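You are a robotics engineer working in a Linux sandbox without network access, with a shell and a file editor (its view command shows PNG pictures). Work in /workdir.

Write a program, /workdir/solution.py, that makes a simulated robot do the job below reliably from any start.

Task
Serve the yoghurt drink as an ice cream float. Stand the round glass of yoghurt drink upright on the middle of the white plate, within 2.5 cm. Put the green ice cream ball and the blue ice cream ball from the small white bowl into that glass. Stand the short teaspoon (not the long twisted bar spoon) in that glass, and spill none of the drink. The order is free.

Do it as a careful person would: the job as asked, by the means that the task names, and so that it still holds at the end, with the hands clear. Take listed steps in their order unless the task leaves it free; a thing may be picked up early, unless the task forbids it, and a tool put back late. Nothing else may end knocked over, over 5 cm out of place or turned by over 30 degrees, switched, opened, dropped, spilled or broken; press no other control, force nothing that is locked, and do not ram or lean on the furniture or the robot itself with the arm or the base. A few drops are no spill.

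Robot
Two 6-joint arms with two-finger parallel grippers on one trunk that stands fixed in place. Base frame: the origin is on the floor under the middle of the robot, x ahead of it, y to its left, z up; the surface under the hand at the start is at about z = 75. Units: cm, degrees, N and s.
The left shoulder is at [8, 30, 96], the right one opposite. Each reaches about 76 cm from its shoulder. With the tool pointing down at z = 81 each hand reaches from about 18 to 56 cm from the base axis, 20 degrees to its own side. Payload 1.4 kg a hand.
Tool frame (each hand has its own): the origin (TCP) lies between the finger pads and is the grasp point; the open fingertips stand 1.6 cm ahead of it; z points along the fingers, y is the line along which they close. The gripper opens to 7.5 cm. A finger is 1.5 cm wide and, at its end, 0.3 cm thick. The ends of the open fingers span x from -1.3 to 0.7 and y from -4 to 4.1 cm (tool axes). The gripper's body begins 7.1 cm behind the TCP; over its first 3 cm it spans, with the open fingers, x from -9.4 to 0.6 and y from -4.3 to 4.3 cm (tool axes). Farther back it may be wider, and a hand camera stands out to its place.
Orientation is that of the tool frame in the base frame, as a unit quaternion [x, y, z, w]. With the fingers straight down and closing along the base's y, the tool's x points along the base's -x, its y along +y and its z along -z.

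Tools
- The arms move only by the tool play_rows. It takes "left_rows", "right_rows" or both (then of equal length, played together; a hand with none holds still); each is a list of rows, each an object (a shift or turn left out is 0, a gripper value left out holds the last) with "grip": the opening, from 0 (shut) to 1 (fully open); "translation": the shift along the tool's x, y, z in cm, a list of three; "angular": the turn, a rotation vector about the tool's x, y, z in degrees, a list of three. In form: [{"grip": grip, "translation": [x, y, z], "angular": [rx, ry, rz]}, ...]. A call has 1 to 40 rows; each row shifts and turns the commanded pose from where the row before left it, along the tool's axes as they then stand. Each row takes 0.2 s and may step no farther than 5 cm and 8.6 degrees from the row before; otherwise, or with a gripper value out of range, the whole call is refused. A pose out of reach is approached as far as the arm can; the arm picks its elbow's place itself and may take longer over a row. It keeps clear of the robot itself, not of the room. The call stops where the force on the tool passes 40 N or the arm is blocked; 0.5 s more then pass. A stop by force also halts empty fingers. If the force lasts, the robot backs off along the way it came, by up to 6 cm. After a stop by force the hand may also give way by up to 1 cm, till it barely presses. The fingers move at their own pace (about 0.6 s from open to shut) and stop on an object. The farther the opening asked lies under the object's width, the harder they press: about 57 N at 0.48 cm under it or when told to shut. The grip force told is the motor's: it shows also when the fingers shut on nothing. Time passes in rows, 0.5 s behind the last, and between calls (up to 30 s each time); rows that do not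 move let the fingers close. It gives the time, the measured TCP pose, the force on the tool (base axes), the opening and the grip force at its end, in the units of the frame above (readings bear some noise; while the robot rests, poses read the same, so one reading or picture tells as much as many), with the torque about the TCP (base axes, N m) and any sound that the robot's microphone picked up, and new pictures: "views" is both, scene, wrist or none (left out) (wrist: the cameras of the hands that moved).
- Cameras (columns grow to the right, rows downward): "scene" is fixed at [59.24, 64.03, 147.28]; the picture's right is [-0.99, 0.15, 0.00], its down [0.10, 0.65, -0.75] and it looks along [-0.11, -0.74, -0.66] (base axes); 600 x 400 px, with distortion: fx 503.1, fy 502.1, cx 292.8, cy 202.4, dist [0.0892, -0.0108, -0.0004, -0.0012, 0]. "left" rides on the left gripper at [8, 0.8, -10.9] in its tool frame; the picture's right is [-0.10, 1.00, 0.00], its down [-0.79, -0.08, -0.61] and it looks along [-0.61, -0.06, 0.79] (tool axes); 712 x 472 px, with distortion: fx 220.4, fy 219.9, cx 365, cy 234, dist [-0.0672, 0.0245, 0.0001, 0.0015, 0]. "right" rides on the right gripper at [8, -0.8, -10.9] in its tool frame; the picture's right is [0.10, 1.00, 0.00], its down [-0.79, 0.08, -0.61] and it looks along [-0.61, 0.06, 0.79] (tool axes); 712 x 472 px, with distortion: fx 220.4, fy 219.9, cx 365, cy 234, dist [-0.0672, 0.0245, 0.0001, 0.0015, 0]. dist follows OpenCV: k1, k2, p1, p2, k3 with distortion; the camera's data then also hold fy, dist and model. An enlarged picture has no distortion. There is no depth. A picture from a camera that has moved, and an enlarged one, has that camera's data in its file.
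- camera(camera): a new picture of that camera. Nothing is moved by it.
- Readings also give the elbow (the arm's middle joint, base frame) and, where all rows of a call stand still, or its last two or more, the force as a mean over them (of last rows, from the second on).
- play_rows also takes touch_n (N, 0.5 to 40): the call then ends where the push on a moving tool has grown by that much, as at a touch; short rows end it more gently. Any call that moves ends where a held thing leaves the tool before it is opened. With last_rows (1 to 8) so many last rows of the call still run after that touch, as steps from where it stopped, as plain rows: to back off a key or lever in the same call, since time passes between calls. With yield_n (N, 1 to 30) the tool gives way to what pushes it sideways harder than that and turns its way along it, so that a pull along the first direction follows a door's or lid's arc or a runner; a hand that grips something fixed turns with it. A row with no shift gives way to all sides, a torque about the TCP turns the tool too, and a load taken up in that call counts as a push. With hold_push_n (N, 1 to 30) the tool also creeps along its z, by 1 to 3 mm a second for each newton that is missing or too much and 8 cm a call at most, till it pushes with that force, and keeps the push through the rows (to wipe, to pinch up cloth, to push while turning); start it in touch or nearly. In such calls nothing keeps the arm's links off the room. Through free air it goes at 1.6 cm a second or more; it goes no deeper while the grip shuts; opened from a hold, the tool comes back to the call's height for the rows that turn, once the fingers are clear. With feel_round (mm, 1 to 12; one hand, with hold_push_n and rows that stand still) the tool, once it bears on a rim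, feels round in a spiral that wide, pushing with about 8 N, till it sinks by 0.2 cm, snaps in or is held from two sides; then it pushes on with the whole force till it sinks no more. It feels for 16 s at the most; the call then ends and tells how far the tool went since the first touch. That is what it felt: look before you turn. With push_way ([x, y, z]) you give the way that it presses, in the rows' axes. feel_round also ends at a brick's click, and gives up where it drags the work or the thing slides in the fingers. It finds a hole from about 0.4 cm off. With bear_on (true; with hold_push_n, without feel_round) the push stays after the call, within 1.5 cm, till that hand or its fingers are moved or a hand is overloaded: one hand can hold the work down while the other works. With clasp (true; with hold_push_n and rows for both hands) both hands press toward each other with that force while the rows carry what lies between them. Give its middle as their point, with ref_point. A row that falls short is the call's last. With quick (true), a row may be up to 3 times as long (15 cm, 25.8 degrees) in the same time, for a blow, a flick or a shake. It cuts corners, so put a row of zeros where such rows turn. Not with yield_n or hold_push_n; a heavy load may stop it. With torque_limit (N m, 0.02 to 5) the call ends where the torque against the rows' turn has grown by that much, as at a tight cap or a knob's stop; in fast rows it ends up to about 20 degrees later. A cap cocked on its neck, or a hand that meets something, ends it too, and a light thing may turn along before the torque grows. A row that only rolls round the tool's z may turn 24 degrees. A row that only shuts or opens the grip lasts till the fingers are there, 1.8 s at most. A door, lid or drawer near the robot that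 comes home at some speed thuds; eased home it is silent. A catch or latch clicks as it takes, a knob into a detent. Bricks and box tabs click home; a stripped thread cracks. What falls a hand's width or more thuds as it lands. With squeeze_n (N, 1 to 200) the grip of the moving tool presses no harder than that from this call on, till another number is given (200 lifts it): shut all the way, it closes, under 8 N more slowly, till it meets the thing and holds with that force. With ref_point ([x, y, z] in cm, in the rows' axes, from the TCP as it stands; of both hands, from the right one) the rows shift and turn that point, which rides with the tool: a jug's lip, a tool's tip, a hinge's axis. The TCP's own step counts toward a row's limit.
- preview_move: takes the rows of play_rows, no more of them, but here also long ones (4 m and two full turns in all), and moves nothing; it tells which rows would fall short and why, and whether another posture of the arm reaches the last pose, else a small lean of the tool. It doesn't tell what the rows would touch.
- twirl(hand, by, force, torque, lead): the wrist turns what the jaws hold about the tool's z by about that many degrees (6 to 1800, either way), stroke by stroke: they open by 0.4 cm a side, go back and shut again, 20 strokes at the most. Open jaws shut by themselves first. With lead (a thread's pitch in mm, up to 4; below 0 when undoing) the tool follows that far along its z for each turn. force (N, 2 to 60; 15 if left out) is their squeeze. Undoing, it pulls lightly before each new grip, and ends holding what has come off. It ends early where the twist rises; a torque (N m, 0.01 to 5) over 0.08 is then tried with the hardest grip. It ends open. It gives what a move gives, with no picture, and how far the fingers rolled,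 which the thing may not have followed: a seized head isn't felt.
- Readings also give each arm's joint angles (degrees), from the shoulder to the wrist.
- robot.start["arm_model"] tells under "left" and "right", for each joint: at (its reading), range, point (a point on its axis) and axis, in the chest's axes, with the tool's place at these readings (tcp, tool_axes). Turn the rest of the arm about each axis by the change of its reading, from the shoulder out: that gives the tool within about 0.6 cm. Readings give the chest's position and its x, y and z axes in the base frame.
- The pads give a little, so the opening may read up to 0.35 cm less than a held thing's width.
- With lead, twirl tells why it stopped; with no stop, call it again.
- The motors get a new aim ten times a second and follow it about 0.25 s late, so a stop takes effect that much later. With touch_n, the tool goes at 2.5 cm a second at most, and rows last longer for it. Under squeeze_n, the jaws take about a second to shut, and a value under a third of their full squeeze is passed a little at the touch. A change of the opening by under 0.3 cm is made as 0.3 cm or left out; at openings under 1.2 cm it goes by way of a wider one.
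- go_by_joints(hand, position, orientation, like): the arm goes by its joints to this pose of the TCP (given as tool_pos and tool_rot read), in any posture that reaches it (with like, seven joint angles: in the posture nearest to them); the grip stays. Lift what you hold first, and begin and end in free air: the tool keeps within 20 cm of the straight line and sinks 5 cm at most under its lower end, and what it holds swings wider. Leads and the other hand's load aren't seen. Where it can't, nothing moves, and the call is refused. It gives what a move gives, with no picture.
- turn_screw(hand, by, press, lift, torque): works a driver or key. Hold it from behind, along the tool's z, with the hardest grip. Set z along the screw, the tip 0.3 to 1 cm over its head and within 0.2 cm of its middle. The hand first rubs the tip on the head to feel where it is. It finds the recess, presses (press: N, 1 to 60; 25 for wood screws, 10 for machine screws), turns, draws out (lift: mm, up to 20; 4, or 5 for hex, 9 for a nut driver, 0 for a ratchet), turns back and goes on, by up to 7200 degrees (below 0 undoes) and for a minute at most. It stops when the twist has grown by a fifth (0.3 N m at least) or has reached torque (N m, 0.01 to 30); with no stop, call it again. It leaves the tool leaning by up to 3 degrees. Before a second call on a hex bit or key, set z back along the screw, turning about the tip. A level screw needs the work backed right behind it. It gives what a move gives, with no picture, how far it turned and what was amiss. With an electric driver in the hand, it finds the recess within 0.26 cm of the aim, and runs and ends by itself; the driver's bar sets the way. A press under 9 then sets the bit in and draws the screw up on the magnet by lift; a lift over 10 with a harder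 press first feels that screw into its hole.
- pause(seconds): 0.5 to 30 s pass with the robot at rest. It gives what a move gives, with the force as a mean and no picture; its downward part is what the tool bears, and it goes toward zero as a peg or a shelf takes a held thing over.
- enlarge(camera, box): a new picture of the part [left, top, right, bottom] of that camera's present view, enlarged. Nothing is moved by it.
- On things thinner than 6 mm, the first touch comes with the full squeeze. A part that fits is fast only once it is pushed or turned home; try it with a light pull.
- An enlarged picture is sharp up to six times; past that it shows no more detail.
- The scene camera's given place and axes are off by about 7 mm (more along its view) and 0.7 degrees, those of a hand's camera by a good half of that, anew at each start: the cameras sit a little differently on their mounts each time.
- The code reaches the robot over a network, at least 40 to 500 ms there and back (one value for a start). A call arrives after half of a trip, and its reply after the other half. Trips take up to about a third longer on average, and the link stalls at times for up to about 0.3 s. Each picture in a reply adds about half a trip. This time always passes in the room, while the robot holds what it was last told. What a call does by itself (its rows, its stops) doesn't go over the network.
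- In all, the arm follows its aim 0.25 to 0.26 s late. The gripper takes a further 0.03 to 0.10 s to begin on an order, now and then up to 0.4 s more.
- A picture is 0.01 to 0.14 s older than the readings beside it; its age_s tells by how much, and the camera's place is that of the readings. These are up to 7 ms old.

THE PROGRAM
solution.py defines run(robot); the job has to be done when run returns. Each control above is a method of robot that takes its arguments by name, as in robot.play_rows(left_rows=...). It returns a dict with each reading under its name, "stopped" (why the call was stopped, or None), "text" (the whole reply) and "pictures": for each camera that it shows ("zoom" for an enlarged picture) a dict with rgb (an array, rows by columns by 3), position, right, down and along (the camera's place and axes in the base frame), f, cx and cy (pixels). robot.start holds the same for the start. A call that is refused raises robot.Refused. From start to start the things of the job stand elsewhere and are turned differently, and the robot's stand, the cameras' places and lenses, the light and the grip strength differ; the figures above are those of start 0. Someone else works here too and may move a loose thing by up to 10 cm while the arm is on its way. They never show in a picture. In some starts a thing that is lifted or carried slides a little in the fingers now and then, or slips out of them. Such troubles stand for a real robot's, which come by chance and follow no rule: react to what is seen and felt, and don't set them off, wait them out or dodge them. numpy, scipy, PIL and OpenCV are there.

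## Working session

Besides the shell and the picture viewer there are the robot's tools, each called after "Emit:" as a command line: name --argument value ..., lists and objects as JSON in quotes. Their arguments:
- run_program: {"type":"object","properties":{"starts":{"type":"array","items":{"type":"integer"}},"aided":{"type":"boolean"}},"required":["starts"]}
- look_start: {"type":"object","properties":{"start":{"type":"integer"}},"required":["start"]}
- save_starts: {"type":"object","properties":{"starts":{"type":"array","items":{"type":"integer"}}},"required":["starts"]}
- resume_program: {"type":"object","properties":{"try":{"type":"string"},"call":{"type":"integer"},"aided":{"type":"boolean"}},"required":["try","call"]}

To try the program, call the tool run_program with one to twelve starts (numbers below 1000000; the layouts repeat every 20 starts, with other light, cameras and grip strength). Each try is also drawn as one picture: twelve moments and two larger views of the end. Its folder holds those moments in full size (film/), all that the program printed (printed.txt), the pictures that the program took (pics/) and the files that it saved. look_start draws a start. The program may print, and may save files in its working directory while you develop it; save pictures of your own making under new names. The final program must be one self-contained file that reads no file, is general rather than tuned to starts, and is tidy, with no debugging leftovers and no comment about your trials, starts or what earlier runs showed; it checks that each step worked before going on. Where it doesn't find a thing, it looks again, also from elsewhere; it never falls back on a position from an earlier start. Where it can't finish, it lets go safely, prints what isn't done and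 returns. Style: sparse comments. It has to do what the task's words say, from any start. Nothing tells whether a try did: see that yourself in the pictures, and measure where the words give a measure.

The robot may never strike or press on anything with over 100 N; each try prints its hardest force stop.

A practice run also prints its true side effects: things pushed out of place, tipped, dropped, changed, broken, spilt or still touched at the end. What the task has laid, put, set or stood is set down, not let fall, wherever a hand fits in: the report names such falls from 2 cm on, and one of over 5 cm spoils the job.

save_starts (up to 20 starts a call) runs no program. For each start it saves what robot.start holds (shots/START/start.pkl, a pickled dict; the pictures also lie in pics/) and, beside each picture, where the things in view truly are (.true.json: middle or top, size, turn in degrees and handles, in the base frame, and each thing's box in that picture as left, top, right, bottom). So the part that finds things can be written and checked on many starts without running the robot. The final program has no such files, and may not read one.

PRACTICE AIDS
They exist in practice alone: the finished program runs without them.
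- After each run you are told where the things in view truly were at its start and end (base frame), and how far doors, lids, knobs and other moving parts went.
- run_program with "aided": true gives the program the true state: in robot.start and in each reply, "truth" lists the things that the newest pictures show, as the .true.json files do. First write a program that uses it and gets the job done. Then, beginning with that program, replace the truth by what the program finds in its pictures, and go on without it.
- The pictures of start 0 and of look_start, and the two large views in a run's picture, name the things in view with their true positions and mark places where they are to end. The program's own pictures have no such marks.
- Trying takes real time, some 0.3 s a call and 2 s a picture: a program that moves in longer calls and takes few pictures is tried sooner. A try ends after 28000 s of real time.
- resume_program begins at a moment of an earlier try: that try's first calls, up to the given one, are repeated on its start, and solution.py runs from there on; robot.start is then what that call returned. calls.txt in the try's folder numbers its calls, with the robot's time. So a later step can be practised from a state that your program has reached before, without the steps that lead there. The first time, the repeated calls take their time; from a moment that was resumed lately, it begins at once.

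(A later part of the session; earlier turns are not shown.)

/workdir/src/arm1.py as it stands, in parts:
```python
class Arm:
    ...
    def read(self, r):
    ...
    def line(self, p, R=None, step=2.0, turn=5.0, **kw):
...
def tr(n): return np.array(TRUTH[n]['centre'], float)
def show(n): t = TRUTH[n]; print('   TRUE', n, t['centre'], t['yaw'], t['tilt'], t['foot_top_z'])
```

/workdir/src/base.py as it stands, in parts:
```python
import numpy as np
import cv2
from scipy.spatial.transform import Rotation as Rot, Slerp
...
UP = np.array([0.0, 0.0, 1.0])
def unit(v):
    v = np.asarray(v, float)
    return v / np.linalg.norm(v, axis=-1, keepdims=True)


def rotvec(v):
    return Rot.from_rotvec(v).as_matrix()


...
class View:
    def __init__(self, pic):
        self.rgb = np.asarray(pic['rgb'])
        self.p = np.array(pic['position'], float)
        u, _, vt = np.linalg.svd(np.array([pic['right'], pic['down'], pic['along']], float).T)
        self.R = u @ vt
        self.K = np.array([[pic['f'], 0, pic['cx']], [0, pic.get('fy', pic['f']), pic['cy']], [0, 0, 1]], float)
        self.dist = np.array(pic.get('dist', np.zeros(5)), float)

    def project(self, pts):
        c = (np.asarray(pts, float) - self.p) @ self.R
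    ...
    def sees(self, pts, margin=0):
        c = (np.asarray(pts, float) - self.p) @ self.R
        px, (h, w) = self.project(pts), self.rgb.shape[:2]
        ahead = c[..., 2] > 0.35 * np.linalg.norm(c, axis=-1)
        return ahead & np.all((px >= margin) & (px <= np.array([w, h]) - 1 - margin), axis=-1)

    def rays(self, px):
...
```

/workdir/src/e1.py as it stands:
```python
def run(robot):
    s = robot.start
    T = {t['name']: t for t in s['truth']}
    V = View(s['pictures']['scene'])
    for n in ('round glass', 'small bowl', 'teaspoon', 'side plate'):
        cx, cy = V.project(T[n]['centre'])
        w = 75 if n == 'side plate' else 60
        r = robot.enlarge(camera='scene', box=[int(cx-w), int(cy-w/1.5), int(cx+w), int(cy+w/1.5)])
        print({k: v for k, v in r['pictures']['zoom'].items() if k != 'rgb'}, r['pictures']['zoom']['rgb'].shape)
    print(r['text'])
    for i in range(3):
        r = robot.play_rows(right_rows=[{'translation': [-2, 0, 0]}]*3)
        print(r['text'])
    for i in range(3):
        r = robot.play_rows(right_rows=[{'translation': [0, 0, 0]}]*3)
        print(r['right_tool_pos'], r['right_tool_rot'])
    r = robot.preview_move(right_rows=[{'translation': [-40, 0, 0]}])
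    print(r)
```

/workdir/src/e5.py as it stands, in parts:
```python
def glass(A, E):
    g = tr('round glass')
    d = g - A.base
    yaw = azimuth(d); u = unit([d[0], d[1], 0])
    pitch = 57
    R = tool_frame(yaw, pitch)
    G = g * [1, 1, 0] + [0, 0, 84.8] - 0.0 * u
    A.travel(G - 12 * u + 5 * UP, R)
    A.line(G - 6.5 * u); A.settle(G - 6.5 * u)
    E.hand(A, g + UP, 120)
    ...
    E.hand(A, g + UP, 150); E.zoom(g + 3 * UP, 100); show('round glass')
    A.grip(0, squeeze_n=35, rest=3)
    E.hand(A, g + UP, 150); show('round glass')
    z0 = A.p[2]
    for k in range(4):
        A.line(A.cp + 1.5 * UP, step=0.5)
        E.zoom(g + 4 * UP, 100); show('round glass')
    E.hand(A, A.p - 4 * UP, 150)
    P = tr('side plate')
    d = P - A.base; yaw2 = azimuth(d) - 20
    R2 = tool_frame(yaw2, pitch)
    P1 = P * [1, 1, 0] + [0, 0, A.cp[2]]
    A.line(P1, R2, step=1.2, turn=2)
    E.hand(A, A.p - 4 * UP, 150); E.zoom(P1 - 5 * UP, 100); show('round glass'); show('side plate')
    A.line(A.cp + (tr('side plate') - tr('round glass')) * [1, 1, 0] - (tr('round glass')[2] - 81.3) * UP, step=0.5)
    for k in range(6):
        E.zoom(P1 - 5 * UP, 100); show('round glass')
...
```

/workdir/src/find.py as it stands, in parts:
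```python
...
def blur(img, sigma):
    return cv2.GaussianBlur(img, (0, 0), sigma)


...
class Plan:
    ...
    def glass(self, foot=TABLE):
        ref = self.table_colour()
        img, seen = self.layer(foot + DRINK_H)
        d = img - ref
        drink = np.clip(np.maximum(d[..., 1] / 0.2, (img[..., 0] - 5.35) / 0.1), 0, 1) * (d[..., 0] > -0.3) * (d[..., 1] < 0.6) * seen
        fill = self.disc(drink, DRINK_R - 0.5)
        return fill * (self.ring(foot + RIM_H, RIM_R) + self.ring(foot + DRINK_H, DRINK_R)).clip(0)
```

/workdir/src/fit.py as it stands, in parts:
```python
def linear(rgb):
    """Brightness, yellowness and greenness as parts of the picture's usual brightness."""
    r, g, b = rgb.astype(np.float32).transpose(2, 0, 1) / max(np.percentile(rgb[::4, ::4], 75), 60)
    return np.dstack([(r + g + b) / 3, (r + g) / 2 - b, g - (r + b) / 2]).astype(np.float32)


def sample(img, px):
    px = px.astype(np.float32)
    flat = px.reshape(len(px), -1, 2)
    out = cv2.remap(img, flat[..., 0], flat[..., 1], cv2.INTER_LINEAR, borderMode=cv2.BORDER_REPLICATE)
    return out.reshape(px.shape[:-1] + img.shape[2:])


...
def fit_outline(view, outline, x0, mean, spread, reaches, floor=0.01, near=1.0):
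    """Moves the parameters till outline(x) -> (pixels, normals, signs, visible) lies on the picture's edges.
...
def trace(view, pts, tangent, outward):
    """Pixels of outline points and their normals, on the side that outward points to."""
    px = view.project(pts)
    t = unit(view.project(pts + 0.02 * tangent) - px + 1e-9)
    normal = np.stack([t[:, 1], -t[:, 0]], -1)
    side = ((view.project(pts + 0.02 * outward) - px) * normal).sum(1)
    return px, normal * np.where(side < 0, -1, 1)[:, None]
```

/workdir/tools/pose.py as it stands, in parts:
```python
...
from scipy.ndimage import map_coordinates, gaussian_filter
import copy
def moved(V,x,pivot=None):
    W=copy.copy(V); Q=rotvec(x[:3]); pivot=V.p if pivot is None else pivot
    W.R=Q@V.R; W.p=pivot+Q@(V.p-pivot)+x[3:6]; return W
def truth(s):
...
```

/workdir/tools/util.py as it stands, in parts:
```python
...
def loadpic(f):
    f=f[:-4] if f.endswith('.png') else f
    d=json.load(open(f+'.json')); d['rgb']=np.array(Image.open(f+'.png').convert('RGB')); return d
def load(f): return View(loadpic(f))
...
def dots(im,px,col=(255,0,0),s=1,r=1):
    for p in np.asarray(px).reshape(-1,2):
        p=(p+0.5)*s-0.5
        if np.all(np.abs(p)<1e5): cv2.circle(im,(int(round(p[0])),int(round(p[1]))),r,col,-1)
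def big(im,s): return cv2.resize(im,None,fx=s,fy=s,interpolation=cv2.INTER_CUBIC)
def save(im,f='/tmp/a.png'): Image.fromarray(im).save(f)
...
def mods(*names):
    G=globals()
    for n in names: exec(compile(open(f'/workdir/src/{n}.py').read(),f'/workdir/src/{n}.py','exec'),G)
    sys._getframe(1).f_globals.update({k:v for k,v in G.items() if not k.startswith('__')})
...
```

View /tmp/a.png

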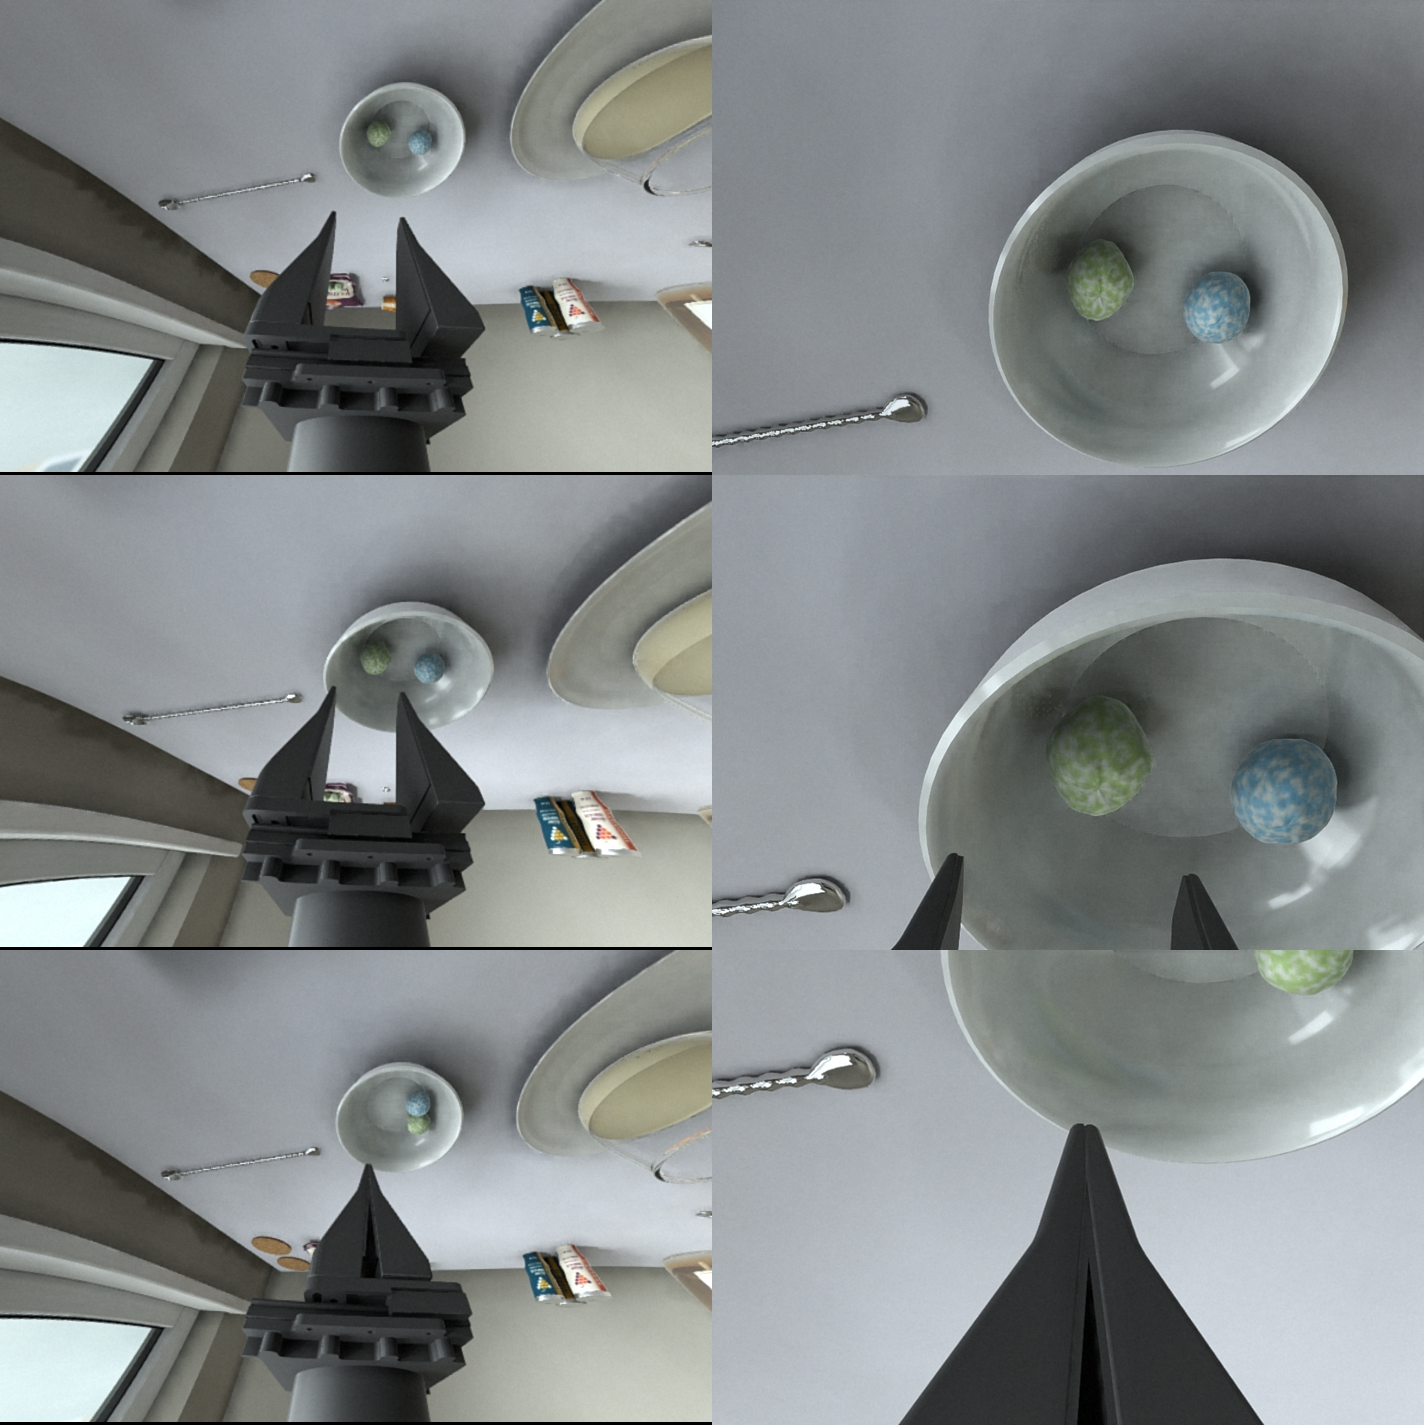

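```bash
cd /workdir && cat > /tmp/map.py <<'EOF'
import sys; sys.path.insert(0,'/workdir/tools')
from util import *
S=3.2
tiles=[]
for s in range(20):
    T={}
    for k in (s,s+20,s+40):
        for c in ('scene','left','right'):
            for t in json.load(open(f'/workdir/shots/{k}/pics/000_{c}.true.json'))['things']:
                if k==s or not any(n in t['name'] for n in ('teaspoon','side plate','ball','round glass','bowl')):
                    if k==s: T.setdefault(t['name']+str(np.round(t['centre'])),t)
    im=np.full((int(90*S),int(125*S),3),255,np.uint8)
    P=lambda x,y:(int((62-y)*S),int((88-x)*S))
    cv2.rectangle(im,P(16,43),P(-2,-43),(90,90,90),-1)
    for y in (30,-30): cv2.circle(im,P(6,y),4,(255,0,0),-1)
    for t in T.values():
        c=t['centre']; n=t['name']; sz=t.get('size',[2,2,2])
        if n=='teaspoon':
            d=np.array([np.cos(np.radians(t['yaw'])),np.sin(np.radians(t['yaw']))])
            a=np.array(c[:2])-7*d; b=np.array(c[:2])+7*d
            cv2.line(im,P(*a),P(*b),(255,0,0),2); cv2.circle(im,P(*(b-2*d)),int(1.5*S),(255,0,0),-1)
        else:
            h=t['foot_top_z'][1]-75
            col=(0,0,0) if h>6 else (170,170,170)
            if 'ball' in n: col=(0,200,0) if 'green' in n else (0,0,255)
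            if n=='round glass': col=(200,160,0)
            if max(sz[:2])<25: cv2.circle(im,P(*c[:2]),max(1,int(min(sz[:2])/2*S)),col,1)
    cv2.putText(im,str(s),(5,20),0,0.7,(0,0,0),2); cv2.rectangle(im,(0,0),(im.shape[1]-1,im.shape[0]-1),(0,0,0),1)
    tiles.append(im)
save(np.vstack([np.hstack(tiles[i:i+4]) for i in range(0,20,4)]))
print(list(T.values())[0])
EOF
python3 /tmp/map.py
```

```text
Traceback (most recent call last):
  File "/tmp/map.py", line 11, in <module>
    if k==s: T.setdefault(t['name']+str(np.round(t['centre'])),t)
                                                 ~^^^^^^^^^^
KeyError: 'centre'
```

View /tmp/a.png

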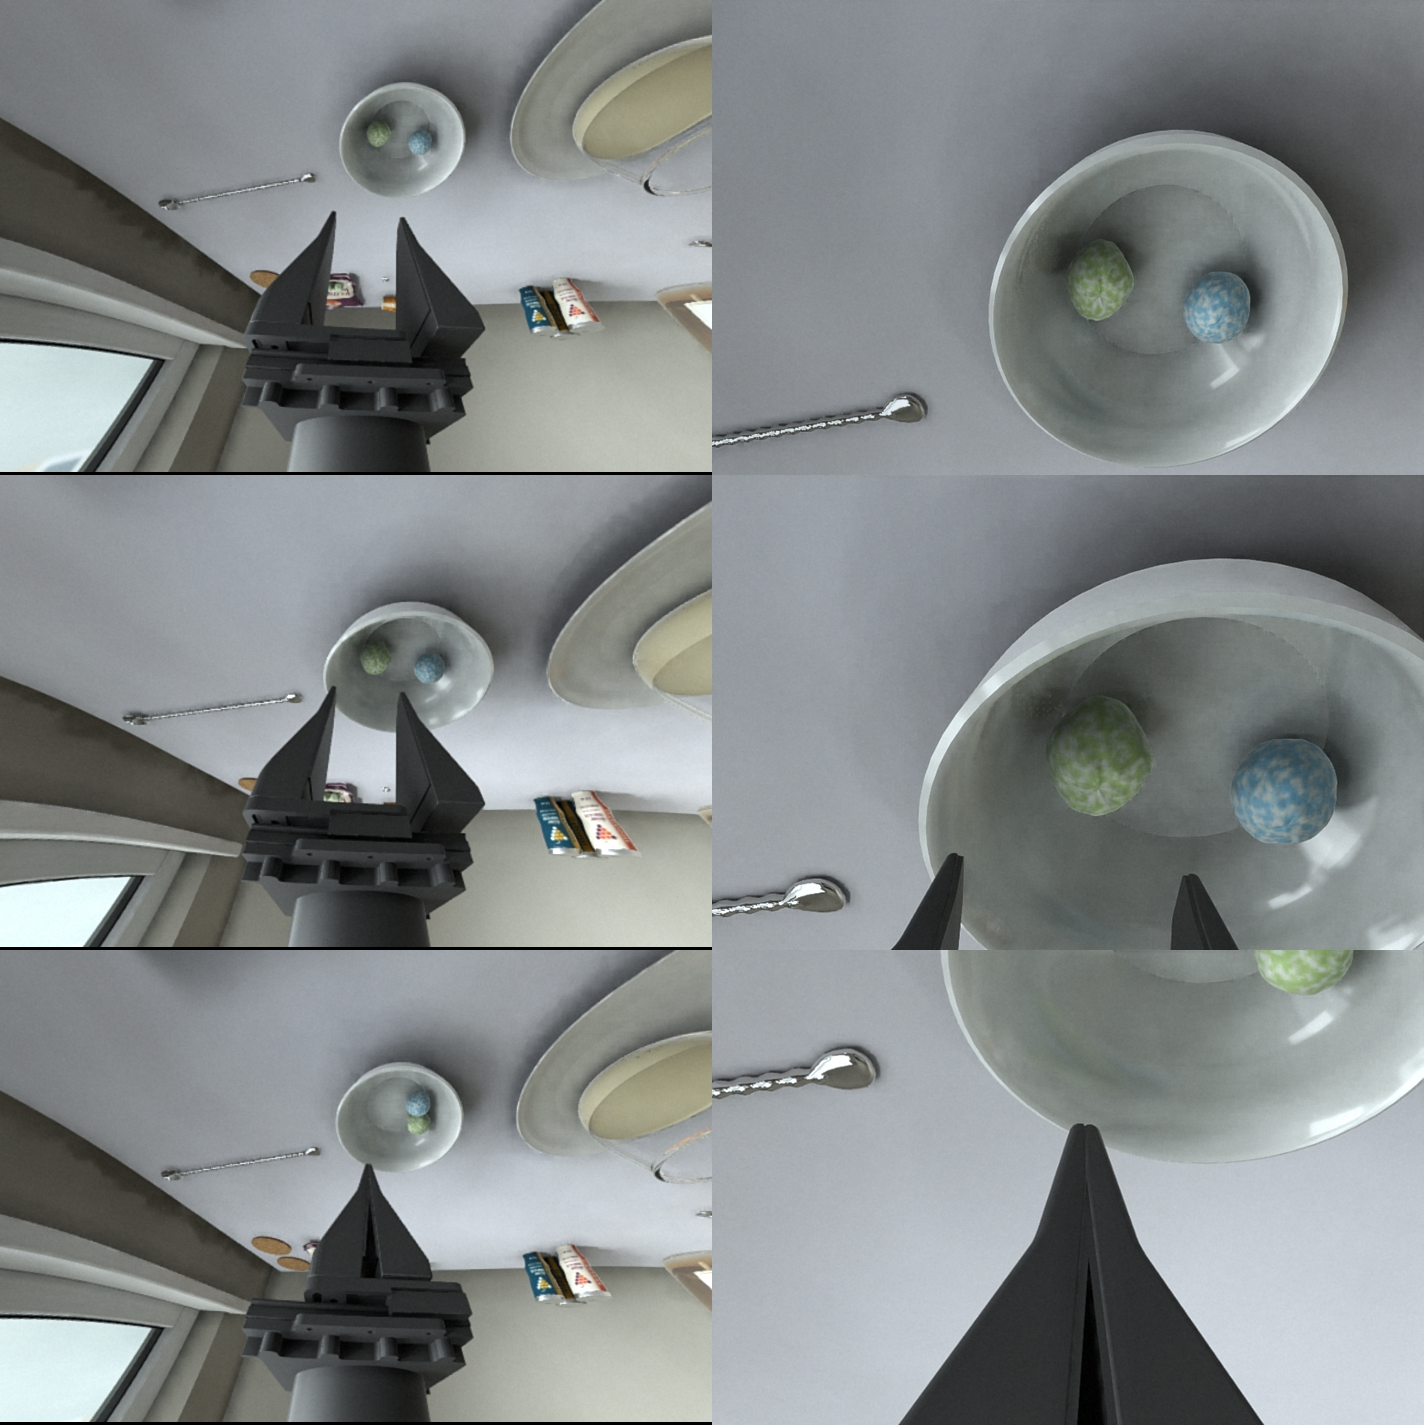

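```bash
cd /workdir && sed -i "s/if k==s: T.setdefault/if k==s and 'centre' in t: T.setdefault/" /tmp/map.py && python3 /tmp/map.py && python3 -c "
import json
for t in json.load(open('/workdir/shots/0/pics/000_left.true.json'))['things']+json.load(open('/workdir/shots/0/pics/000_scene.true.json'))['things']: print(t['name'],t.get('centre'),t.get('size'),t.get('foot_top_z'))
" | sort -u
```

```text
Traceback (most recent call last):
  File "/tmp/map.py", line 23, in <module>
    h=t['foot_top_z'][1]-75
      ~^^^^^^^^^^^^^^
KeyError: 'foot_top_z'
```

```bash
cd /workdir && sed -i "s/h=t\['foot_top_z'\]\[1\]-75/h=t.get('foot_top_z',[0,75])[1]-75/" /tmp/map.py && python3 /tmp/map.py && python3 -c "
import json
for t in json.load(open('/workdir/shots/0/pics/000_left.true.json'))['things']+json.load(open('/workdir/shots/0/pics/000_scene.true.json'))['things']: print(t['name'],t.get('centre'),t.get('size'),t.get('foot_top_z'))
" | sort -u
```

```text
{'name': 'round glass', 'centre': [70.2, -5.9, 79.6], 'size': [8.1, 8.0, 9.2], 'yaw': -90.0, 'tilt': 0, 'foot_top_z': [75.0, 84.2], 'box': [436, 262, 498, 338]}
blue ice cream ball [35.0, -22.0, 76.7] [2.4, 2.4, 2.4] [75.5, 77.9]
green ice cream ball [33.0, -26.0, 76.7] [2.4, 2.4, 2.4] [75.5, 77.9]
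mug [42.0, 34.5, 79.7] [11.6, 7.8, 9.5] [75.0, 84.5]
opened yoghurt bottle [56.5, 25.0, 79.9] [4.6, 4.6, 9.7] [75.0, 84.7]
paper straw [39.5, 58.0, 85.8] [19.7, 0.6, 0.6] [76.0, 95.7]
paper straw [40.2, 58.6, 85.8] [19.7, 0.6, 0.6] [76.0, 95.7]
paper straw [42.3, 53.1, 85.8] [19.7, 0.6, 0.6] [76.0, 95.7]
paper straw [43.5, 53.5, 85.8] [19.7, 0.6, 0.6] [76.0, 95.7]
paper straw [44.3, 54.1, 85.8] [19.7, 0.6, 0.6] [76.0, 95.7]
paper straw [44.7, 54.8, 85.8] [19.7, 0.6, 0.6] [76.0, 95.7]
paper straw [45.0, 55.7, 85.8] [19.7, 0.6, 0.6] [76.0, 95.7]
round glass [70.2, -5.9, 79.6] [8.1, 8.0, 9.2] [75.0, 84.2]
side plate [34.6, 2.8, 76.0] [17.0, 16.7, 2.0] [75.0, 77.0]
small bowl [34.0, -24.0, 77.3] [11.6, 11.6, 4.7] [75.0, 79.7]
tall glass [44.0, 45.0, 82.5] [6.4, 6.2, 15.0] [75.0, 90.0]
teaspoon [36.2, 20.2, 75.7] [14.0, 2.9, 1.4] [75.0, 76.4]
```

View /tmp/a.png

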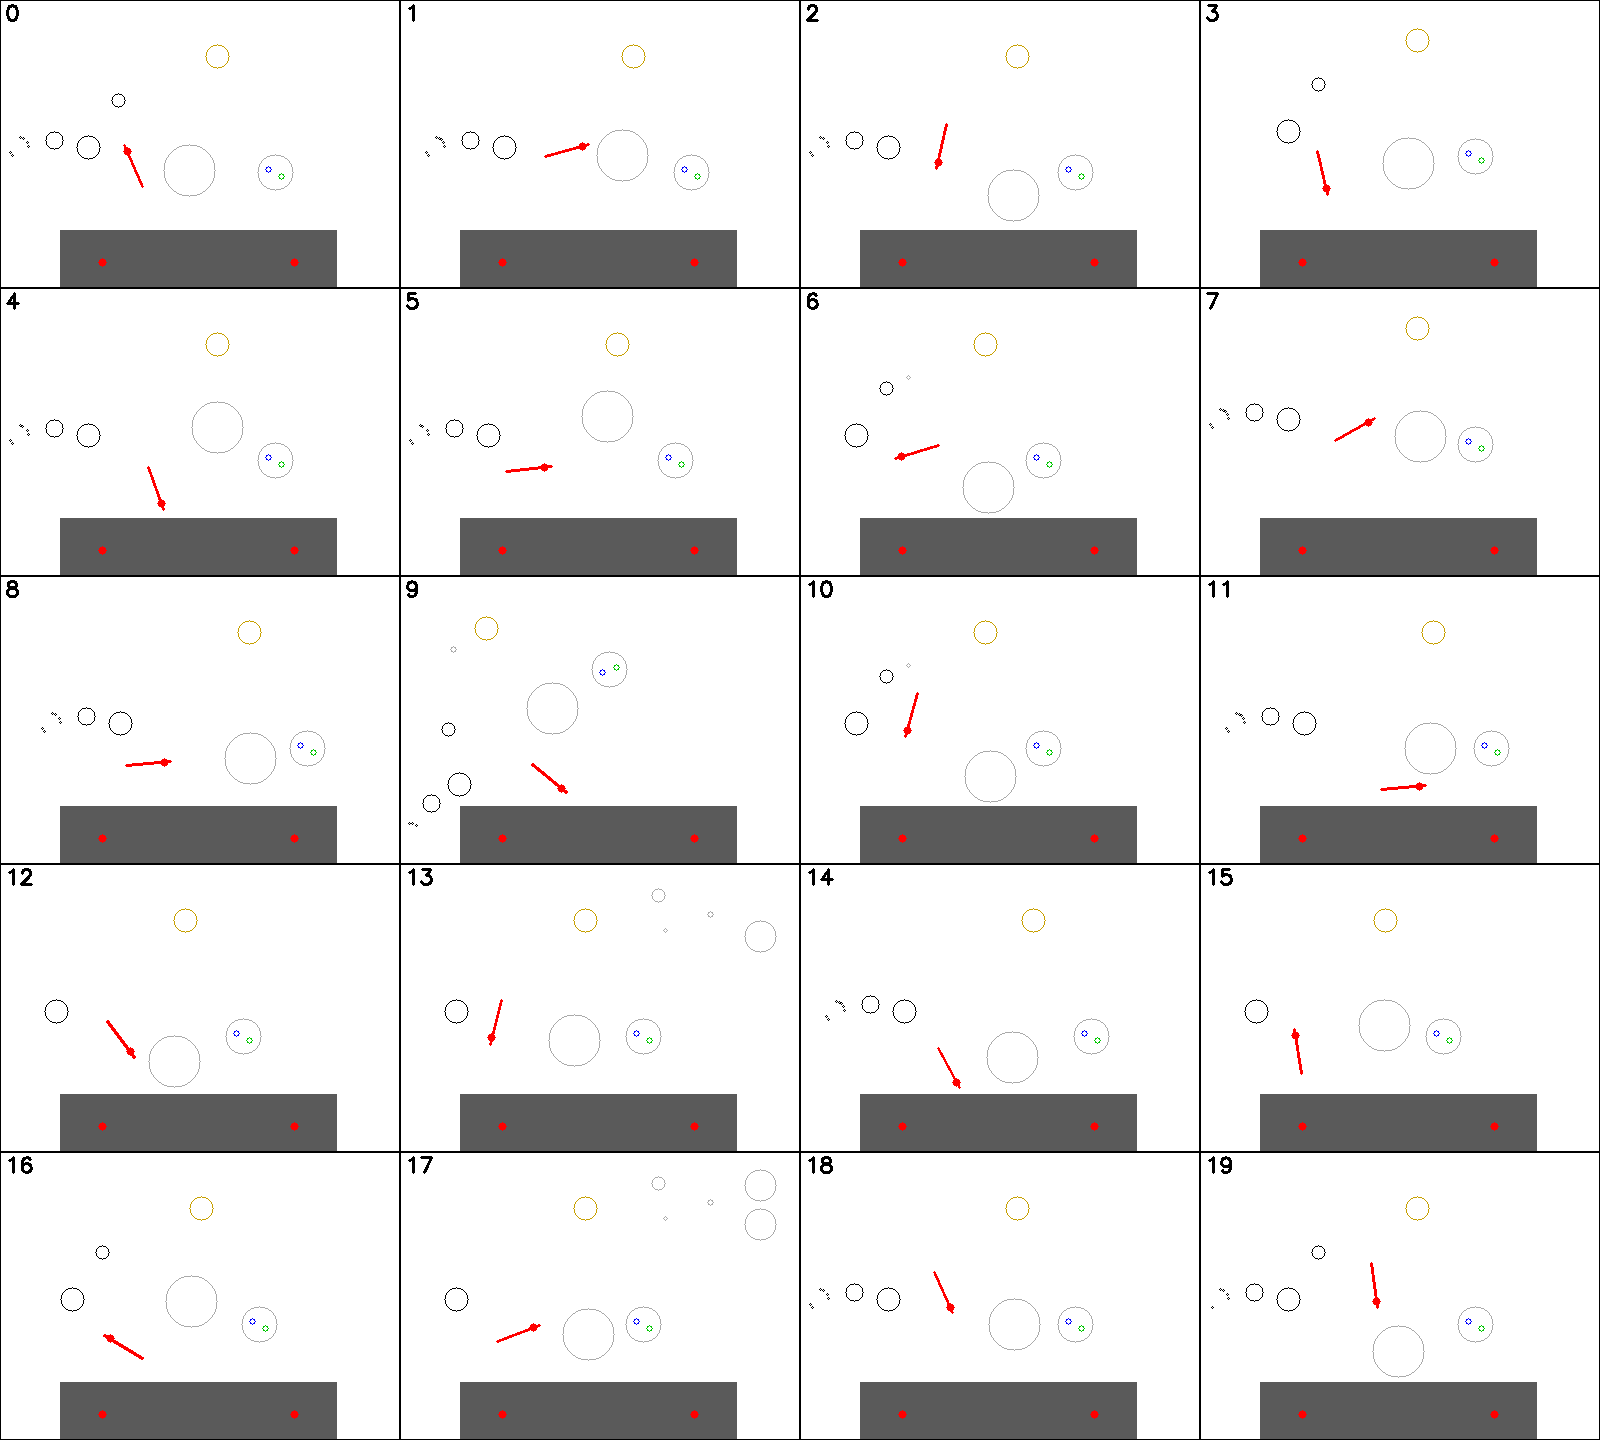

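```bash
cd /workdir && cat > src/see.py <<'EOF'


ANY, DARK, YELLOW = (0.0, 0.0, 0.0), (1.0, 0.0, 0.0), (0.0, -1.5, 0.0)
FINGER_EDGE = np.array([[.65, 1.85, -4], [.65, .68, -1.1], [.65, .22, 1.5], [.65, .13, 1.6], [.65, 0, 1.6], [-.6, 0, 1.6], [-1.7, 0, .4]])
FINGER_HULL = np.array([[.65, 0, 1.6], [.65, .25, 1.6], [-.6, 0, 1.6], [.65, 2.7, -6.1], [-7, 0, -6.1], [-7, 2.7, -6.1], [.65, 0, -7.1]])
BODY_HULL = np.array([[x, y, z] for x in (0.7, -9.4) for y in (-4.6, 4.6) for z in (-6.6, -10)] + [[-3, y, -15] for y in (-4, 4)])


def circle(z, r, count, sign=ANY):
    a = 2 * np.pi * (np.arange(count) + 0.5) / count
    out = np.c_[np.cos(a), np.sin(a), 0 * a]
    return np.hstack([out * r + z * UP, np.cross(UP, out), out, np.tile(sign, (count, 1)), np.ones((count, 1))])


def contour(eye, z, inset, sign):
    """Where the line of sight grazes the glass."""
    r = np.interp(z, GLASS_Z, GLASS_R) - inset
    slope = (np.interp(z + 0.2, GLASS_Z, GLASS_R) - np.interp(z - 0.2, GLASS_Z, GLASS_R)) / 0.4
    c = (r + slope * (eye[2] - z)) / np.hypot(*eye[:2])
    rows = []
    for side in (1, -1):
        a = np.arctan2(eye[1], eye[0]) + side * np.arccos(c.clip(-1, 1))
        pts, normal = np.c_[r * np.cos(a), r * np.sin(a), z], np.c_[np.cos(a), np.sin(a), -slope]
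        rows.append(np.c_[pts, unit(np.cross(normal, pts - eye)), unit(normal), np.tile(sign, (len(z), 1)), np.abs(c) < 0.98])
    return np.vstack(rows)


# An outline's rows hold: place, tangent, outward direction, the step expected there, and whether it shows.
def glass_outline(eye):
    level = circle(DRINK_H, DRINK_R, 72)
    level[level[:, 6:8] @ eye[:2] < DRINK_R, 9:12] = YELLOW
    return np.vstack([level, circle(RIM_H, RIM_R, 48), contour(eye, 0.55 + 2.5 * np.linspace(0, 1, 24) ** 1.5, 0.08, YELLOW),
                      contour(eye, np.linspace(3.6, 8.6, 16), 0.03, ANY)])


def plate_outline(eye):
    return circle(PLATE_H, PLATE_R, 160)


def bowl_outline(eye):
    return np.vstack([circle(BOWL_H, BOWL_R, 100), circle(BOWL_H, BOWL_R - 0.3, 100), circle(BOWL_FLOOR, 3.3, 40)])


class Look(View):
    """A hand camera's picture, with the tool's pose and the part of it that the hand leaves open."""

    def __init__(self, pic, mount, width):
        super().__init__(pic)
        self.tool = self.R @ mount['R'].T
        self.tcp, self.width = self.p - self.tool @ mount['p'], width
        self.remount(mount['error'])
        cover = np.zeros(self.rgb.shape[:2], np.uint8)
        for hull in ((FINGER_HULL + [0, width / 2, 0]), (FINGER_HULL + [0, width / 2, 0]) * [1, -1, 1], BODY_HULL):
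            cv2.fillConvexPoly(cover, cv2.convexHull(self.project(self.tcp + hull @ self.tool.T).astype(np.int32)), 1)
        self.open = cv2.dilate(cover, np.ones((7, 7), np.uint8)) == 0

    def remount(self, error):
        self.p, self.R = self.p + self.tool @ error[:3], self.R @ rotvec([0, 0, error[3]])
        return self

    def tilted(self, tilt):
        look, turn = copy.copy(self), rotvec([*tilt, 0])
        look.p, look.R, look.tool = self.tcp + turn @ (self.p - self.tcp), turn @ self.R, turn @ self.tool
        return look

    def mount_error(self):
        """How the camera sits off its mount, from where the fingers show."""
        steps = [np.linspace(a, b, max(2, int(np.linalg.norm(b - a) / 0.12)), endpoint=False) for a, b in zip(FINGER_EDGE, FINGER_EDGE[1:])]
        edge = np.vstack(steps) + [0, self.width / 2, 0]
        mid, along = (edge[1:] + edge[:-1]) / 2, unit(edge[1:] - edge[:-1])
        pts, tangent = (np.vstack([a, a * [1, -1, 1]]) @ self.tool.T for a in (mid, along))
        side = np.repeat([1, -1], len(mid))[:, None]

        def outline(x):
            look = copy.copy(self).remount(x)
            px = look.project(self.tcp + pts)
            t = unit(look.project(self.tcp + pts + 0.02 * tangent) - px)
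            return px, np.c_[-t[:, 1], t[:, 0]] * side, np.tile(DARK, (len(px), 1)), np.ones(len(px), bool)
        return fit_outline(self, outline, np.zeros(4), np.zeros(4), np.array([.4, .4, .5, .01]), (14, 10, 6, 4, 3), floor=0.04)

    def seeds(self, shape, mean, spread, count):
        """The likeliest of many random poses, by the edges near their outlines."""
        x = mean + spread * np.random.default_rng(0).normal(size=(count, 5))
        rows = shape(self.tilted(mean[3:]).p - mean[:3])
        rows = rows[rows[:, 12] > 0][::3]
        turn = rotvec(np.c_[x[:, 3:], np.zeros(count)])
        pts = self.tcp + (x[:, None, :3] + rows[:, :3] - self.tcp) @ turn
        px, seen = self.project(pts), self.sees(pts, 3)
        t = unit(self.project(pts + 0.02 * rows[:, 3:6]) - px + 1e-9)
        normal = np.stack([t[..., 1], -t[..., 0]], -1)
        normal *= np.sign(((self.project(pts + 0.02 * rows[:, 6:9]) - px) * normal).sum(-1))[..., None]
        img = linear(self.rgb)
        gy, gx = np.gradient(blur(img[..., 0], 1.0))
        norm = 1 / (blur(gx * gx + gy * gy, 1.5) + 0.006 ** 2)
        lines = blur(np.dstack([(gx * gx - gy * gy) * norm, 2 * gx * gy * norm]), 2.5)
        tint = np.dstack(np.gradient(blur(img[..., 1], 3.0))[::-1])
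        nx, ny = normal[..., 0], normal[..., 1]
        c, s = np.moveaxis(sample(lines, px), -1, 0)
        hit = np.where(rows[:, 10] != 0, np.tanh(-(sample(tint, px) * normal).sum(-1) / 0.012), c * (nx * nx - ny * ny) + s * 2 * nx * ny)
        score = (hit * seen).sum(1) / (seen.sum(1) + 0.25 * len(rows)) - 0.004 * (((x - mean) / spread) ** 2).sum(1)
        return x[np.argsort(-score)[:5]]

    def measure(self, shape, foot, reach, tilt=(0, 0), height=0.8, lean=4.0):
        """Fits a round thing near foot, and the hand's unread tilt with it. Gives foot, tilt and the fit's score."""
        mean = np.r_[foot, tilt]
        spread = np.array([reach, reach, height, np.radians(lean), np.radians(lean)])

        def outline(x):
            look = self.tilted(x[3:])
            rows = shape(look.p - x[:3])
            pts = rows[:, :3] + x[:3]
            return *trace(look, pts, rows[:, 3:6], rows[:, 6:9]), rows[:, 9:12], look.sees(pts, 4) & (rows[:, 12] > 0)
        fits = [fit_outline(self, outline, x, mean, spread, (12, 8, 5, 3, 2.5)) for x in self.seeds(shape, mean, spread, int(3000 + 700 * reach ** 2))]
        x, score = max(fits, key=lambda fit: fit[1])
        self.debug = outline(x), fits
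        return x[:3], x[3:], score
EOF
python3 - <<'EOF'
s=open('/workdir/src/base.py').read()
s=s.replace("import numpy as np\n","import copy\n\nimport numpy as np\n",1)
s=s.replace("""        self.dist = np.array(pic.get('dist', np.zeros(5)), float)
""","""        self.dist = np.array(pic.get('dist', np.zeros(5)), float)
        self.open = np.ones(self.rgb.shape[:2], bool)
""")
s=s.replace("""        return ahead & np.all((px >= margin) & (px <= np.array([w, h]) - 1 - margin), axis=-1)
""","""        inside = np.all((px >= margin) & (px <= np.array([w, h]) - 1 - margin), axis=-1)
        return ahead & inside & self.open[px[..., 1].clip(0, h - 1).astype(int), px[..., 0].clip(0, w - 1).astype(int)]
""")
open('/workdir/src/base.py','w').write(s)
EOF
cat > /tmp/t3.py <<'EOF'
import sys; sys.path.insert(0,'/workdir/tools')
from util import *
import time
mods('find','fit','see')
st=pickle.load(open('/workdir/shots/18/start.pkl','rb'))
v=View(st['pictures']['right']); R=Rot.from_quat(st['right_tool_rot']).as_matrix(); p=np.array(st['right_tool_pos'])
mount=dict(p=R.T@(v.p-p),R=R.T@v.R,error=np.zeros(4))
e,s=Look(st['pictures']['right'],mount,7.5).mount_error(); print(e,s); mount['error']=e
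P='/workdir/runs/007_start18/pics/'
cases=[('008',7.5,glass_outline,[70.2,-5.9,75],3),('013',7.5,glass_outline,[70.2,-5.9,75],1),('017',6.95,glass_outline,[70.2,-5.9,75],1),('032',6.95,plate_outline,[34,-5,75],2),
('054',7.5,plate_outline,[34,-5,75],2),('054',7.5,glass_outline,[34.9,-4.1,75.6],2),('058',4.2,bowl_outline,[34,-24,75],5),('063',4.2,bowl_outline,[34,-24,75],1),('080',0,glass_outline,[34.9,-4.1,75.6],2)]
ims=[]
for f,w,sh,c,r in cases:
    L=Look(loadpic(P+f+'_right'),mount,w); t0=time.time()
    foot,tilt,sc=L.measure(sh,np.array(c,float),r)
    print(f,sh.__name__,foot,np.degrees(tilt),round(sc,2),'tcp',L.tcp,round(time.time()-t0,1),[round(q[1],2) for q in L.debug[1]])
    px,n,sg,seen=L.debug[0]
    im=L.rgb.copy(); im[~L.open]//=2
    c=px[seen].mean(0); x0=int(np.clip(c[0]-160,0,392)); y0=int(np.clip(c[1]-110,0,252))
    im=big(im[y0:y0+220,x0:x0+320],2); dots(im,px[seen]-[x0,y0],s=2); ims.append(im)
save(np.vstack([np.hstack(ims[i:i+3]) for i in (0,3,6)]))
EOF
python3 /tmp/t3.py
```

```text
[ 0.29 -0.13  0.34  0.  ] 0.9249423597592431
008 glass_outline [69.72 -5.98 76.39] [-2.43  1.99] 0.74 tcp [64.04 -8.24 84.55] 0.7 [0.74, 0.74, 0.74, 0.74, 0.74]
013 glass_outline [69.93 -5.97 76.39] [-2.8   1.29] 0.71 tcp [70.19 -5.98 84.72] 0.5 [0.71, 0.69, 0.62, 0.65, 0.65]
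017 glass_outline [69.99 -5.99 76.36] [-2.71  1.13] 0.72 tcp [70.2  -5.89 84.7 ] 0.5 [0.64, 0.67, 0.63, 0.64, 0.72]
032 plate_outline [33.47 -2.9  75.76] [-2.86 -0.14] 0.42 tcp [33.51 -5.48 88.65] 0.3 [0.39, 0.38, 0.4, 0.39, 0.42]
054 plate_outline [33.32 -2.6  75.69] [-2.76  2.7 ] 0.65 tcp [32.01 -4.15 89.39] 0.3 [0.65, 0.5, 0.65, 0.56, 0.57]
054 glass_outline [34.29 -3.15 76.52] [-5.52  0.68] 0.69 tcp [32.01 -4.15 89.39] 0.6 [0.67, 0.67, 0.67, 0.67, 0.69]
058 bowl_outline [ 34.37 -23.66  75.21] [-1.1   1.79] 0.65 tcp [ 32.98 -25.92  90.66] 1.0 [0.64, 0.64, 0.64, 0.65, 0.64]
063 bowl_outline [ 34.12 -23.78  75.33] [-1.04  1.22] 0.63 tcp [ 32.74 -25.91  82.58] 0.4 [0.59, 0.59, 0.63, 0.63, 0.63]
080 glass_outline [34.58 -2.91 75.9 ] [-3.25  0.92] 0.65 tcp [34.89 -4.39 89.1 ] 0.6 [0.64, 0.64, 0.64, 0.64, 0.65]
```

View /tmp/a.png

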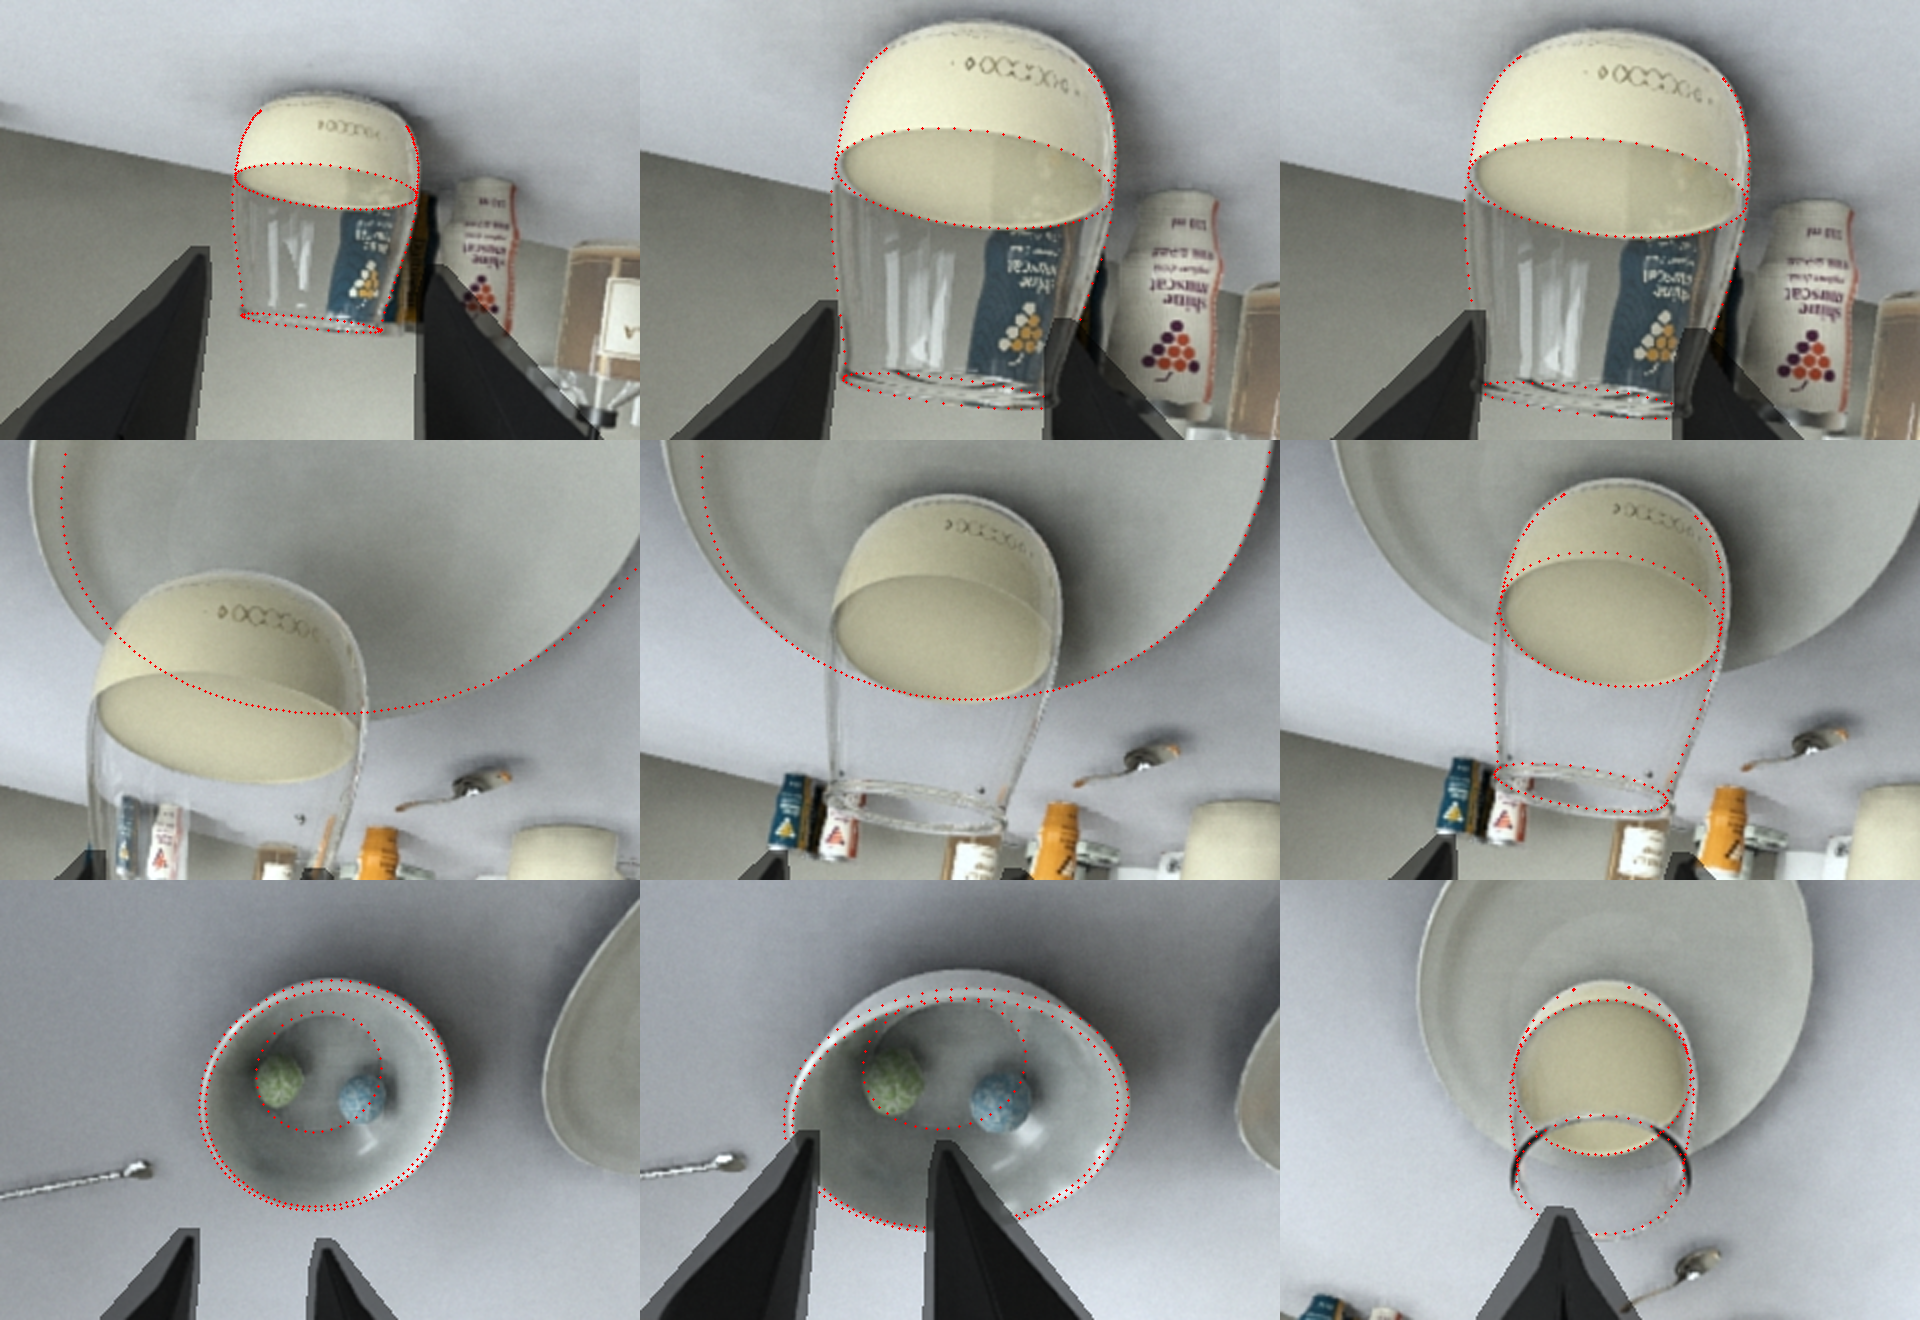

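```bash
cd /workdir && cat > /tmp/t4.py <<'EOF'
import sys; sys.path.insert(0,'/workdir/tools')
from util import *
import util,time
mods('find','fit','see')
st=pickle.load(open('/workdir/shots/18/start.pkl','rb'))
v=View(st['pictures']['right']); R=Rot.from_quat(st['right_tool_rot']).as_matrix(); p=np.array(st['right_tool_pos'])
mount=dict(p=R.T@(v.p-p),R=R.T@v.R,error=np.zeros(4))
e,s=Look(st['pictures']['right'],mount,7.5).mount_error(); print(e,s); mount['error']=e
P='/workdir/runs/007_start18/pics/'
util.DRINK_R=3.8
cases=[('009',7.5,[69.72,-5.98,76.39],[-2.43,2]),('014',7.5,[69.93,-5.97,76.39],[-2.8,1.3]),('055',7.5,[34.29,-3.15,76.5],[-4,1]),('081',0,[34.58,-2.91,75.9],[-3.25,.92])]
ims=[]
for f,w,c,t in cases:
    L=Look(loadpic(P+f+'_zoom'),mount,w)
    def outline(x):
        look=L.tilted(x[3:5]); rows=glass_outline(look.p-x[:3]); pts=rows[:,:3]+x[:3]
        return *trace(look,pts,rows[:,3:6],rows[:,6:9]),rows[:,9:12],look.sees(pts,4)&(rows[:,12]>0)
    m=np.r_[c,np.radians(t)]
    x,sc=fit_outline(L,outline,m,m,np.array([1,1,1,.07,.07]),(20,12,8,5,4),near=2)
    print(f,x[:3],np.degrees(x[3:]),sc)
    px,n,sg,seen=outline(x)
    im=big(L.rgb,1.3); dots(im,px[seen],s=1.3); ims.append(im)
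save(np.vstack([np.hstack(ims[i:i+2]) for i in (0,2)]))
EOF
python3 /tmp/t4.py
```

```text
[ 0.29 -0.13  0.34  0.  ] 0.9249423597592431
009 [69.58 -6.07 76.39] [-3.26  2.18] 0.8152997848143148
014 [69.8  -6.01 76.43] [-3.23  2.18] 0.7526260713556546
055 [33.95 -3.22 76.64] [-5.65  1.67] 0.6903368953584506
081 [34.4  -3.25 76.25] [-4.74  0.98] 0.5859195046062309
```

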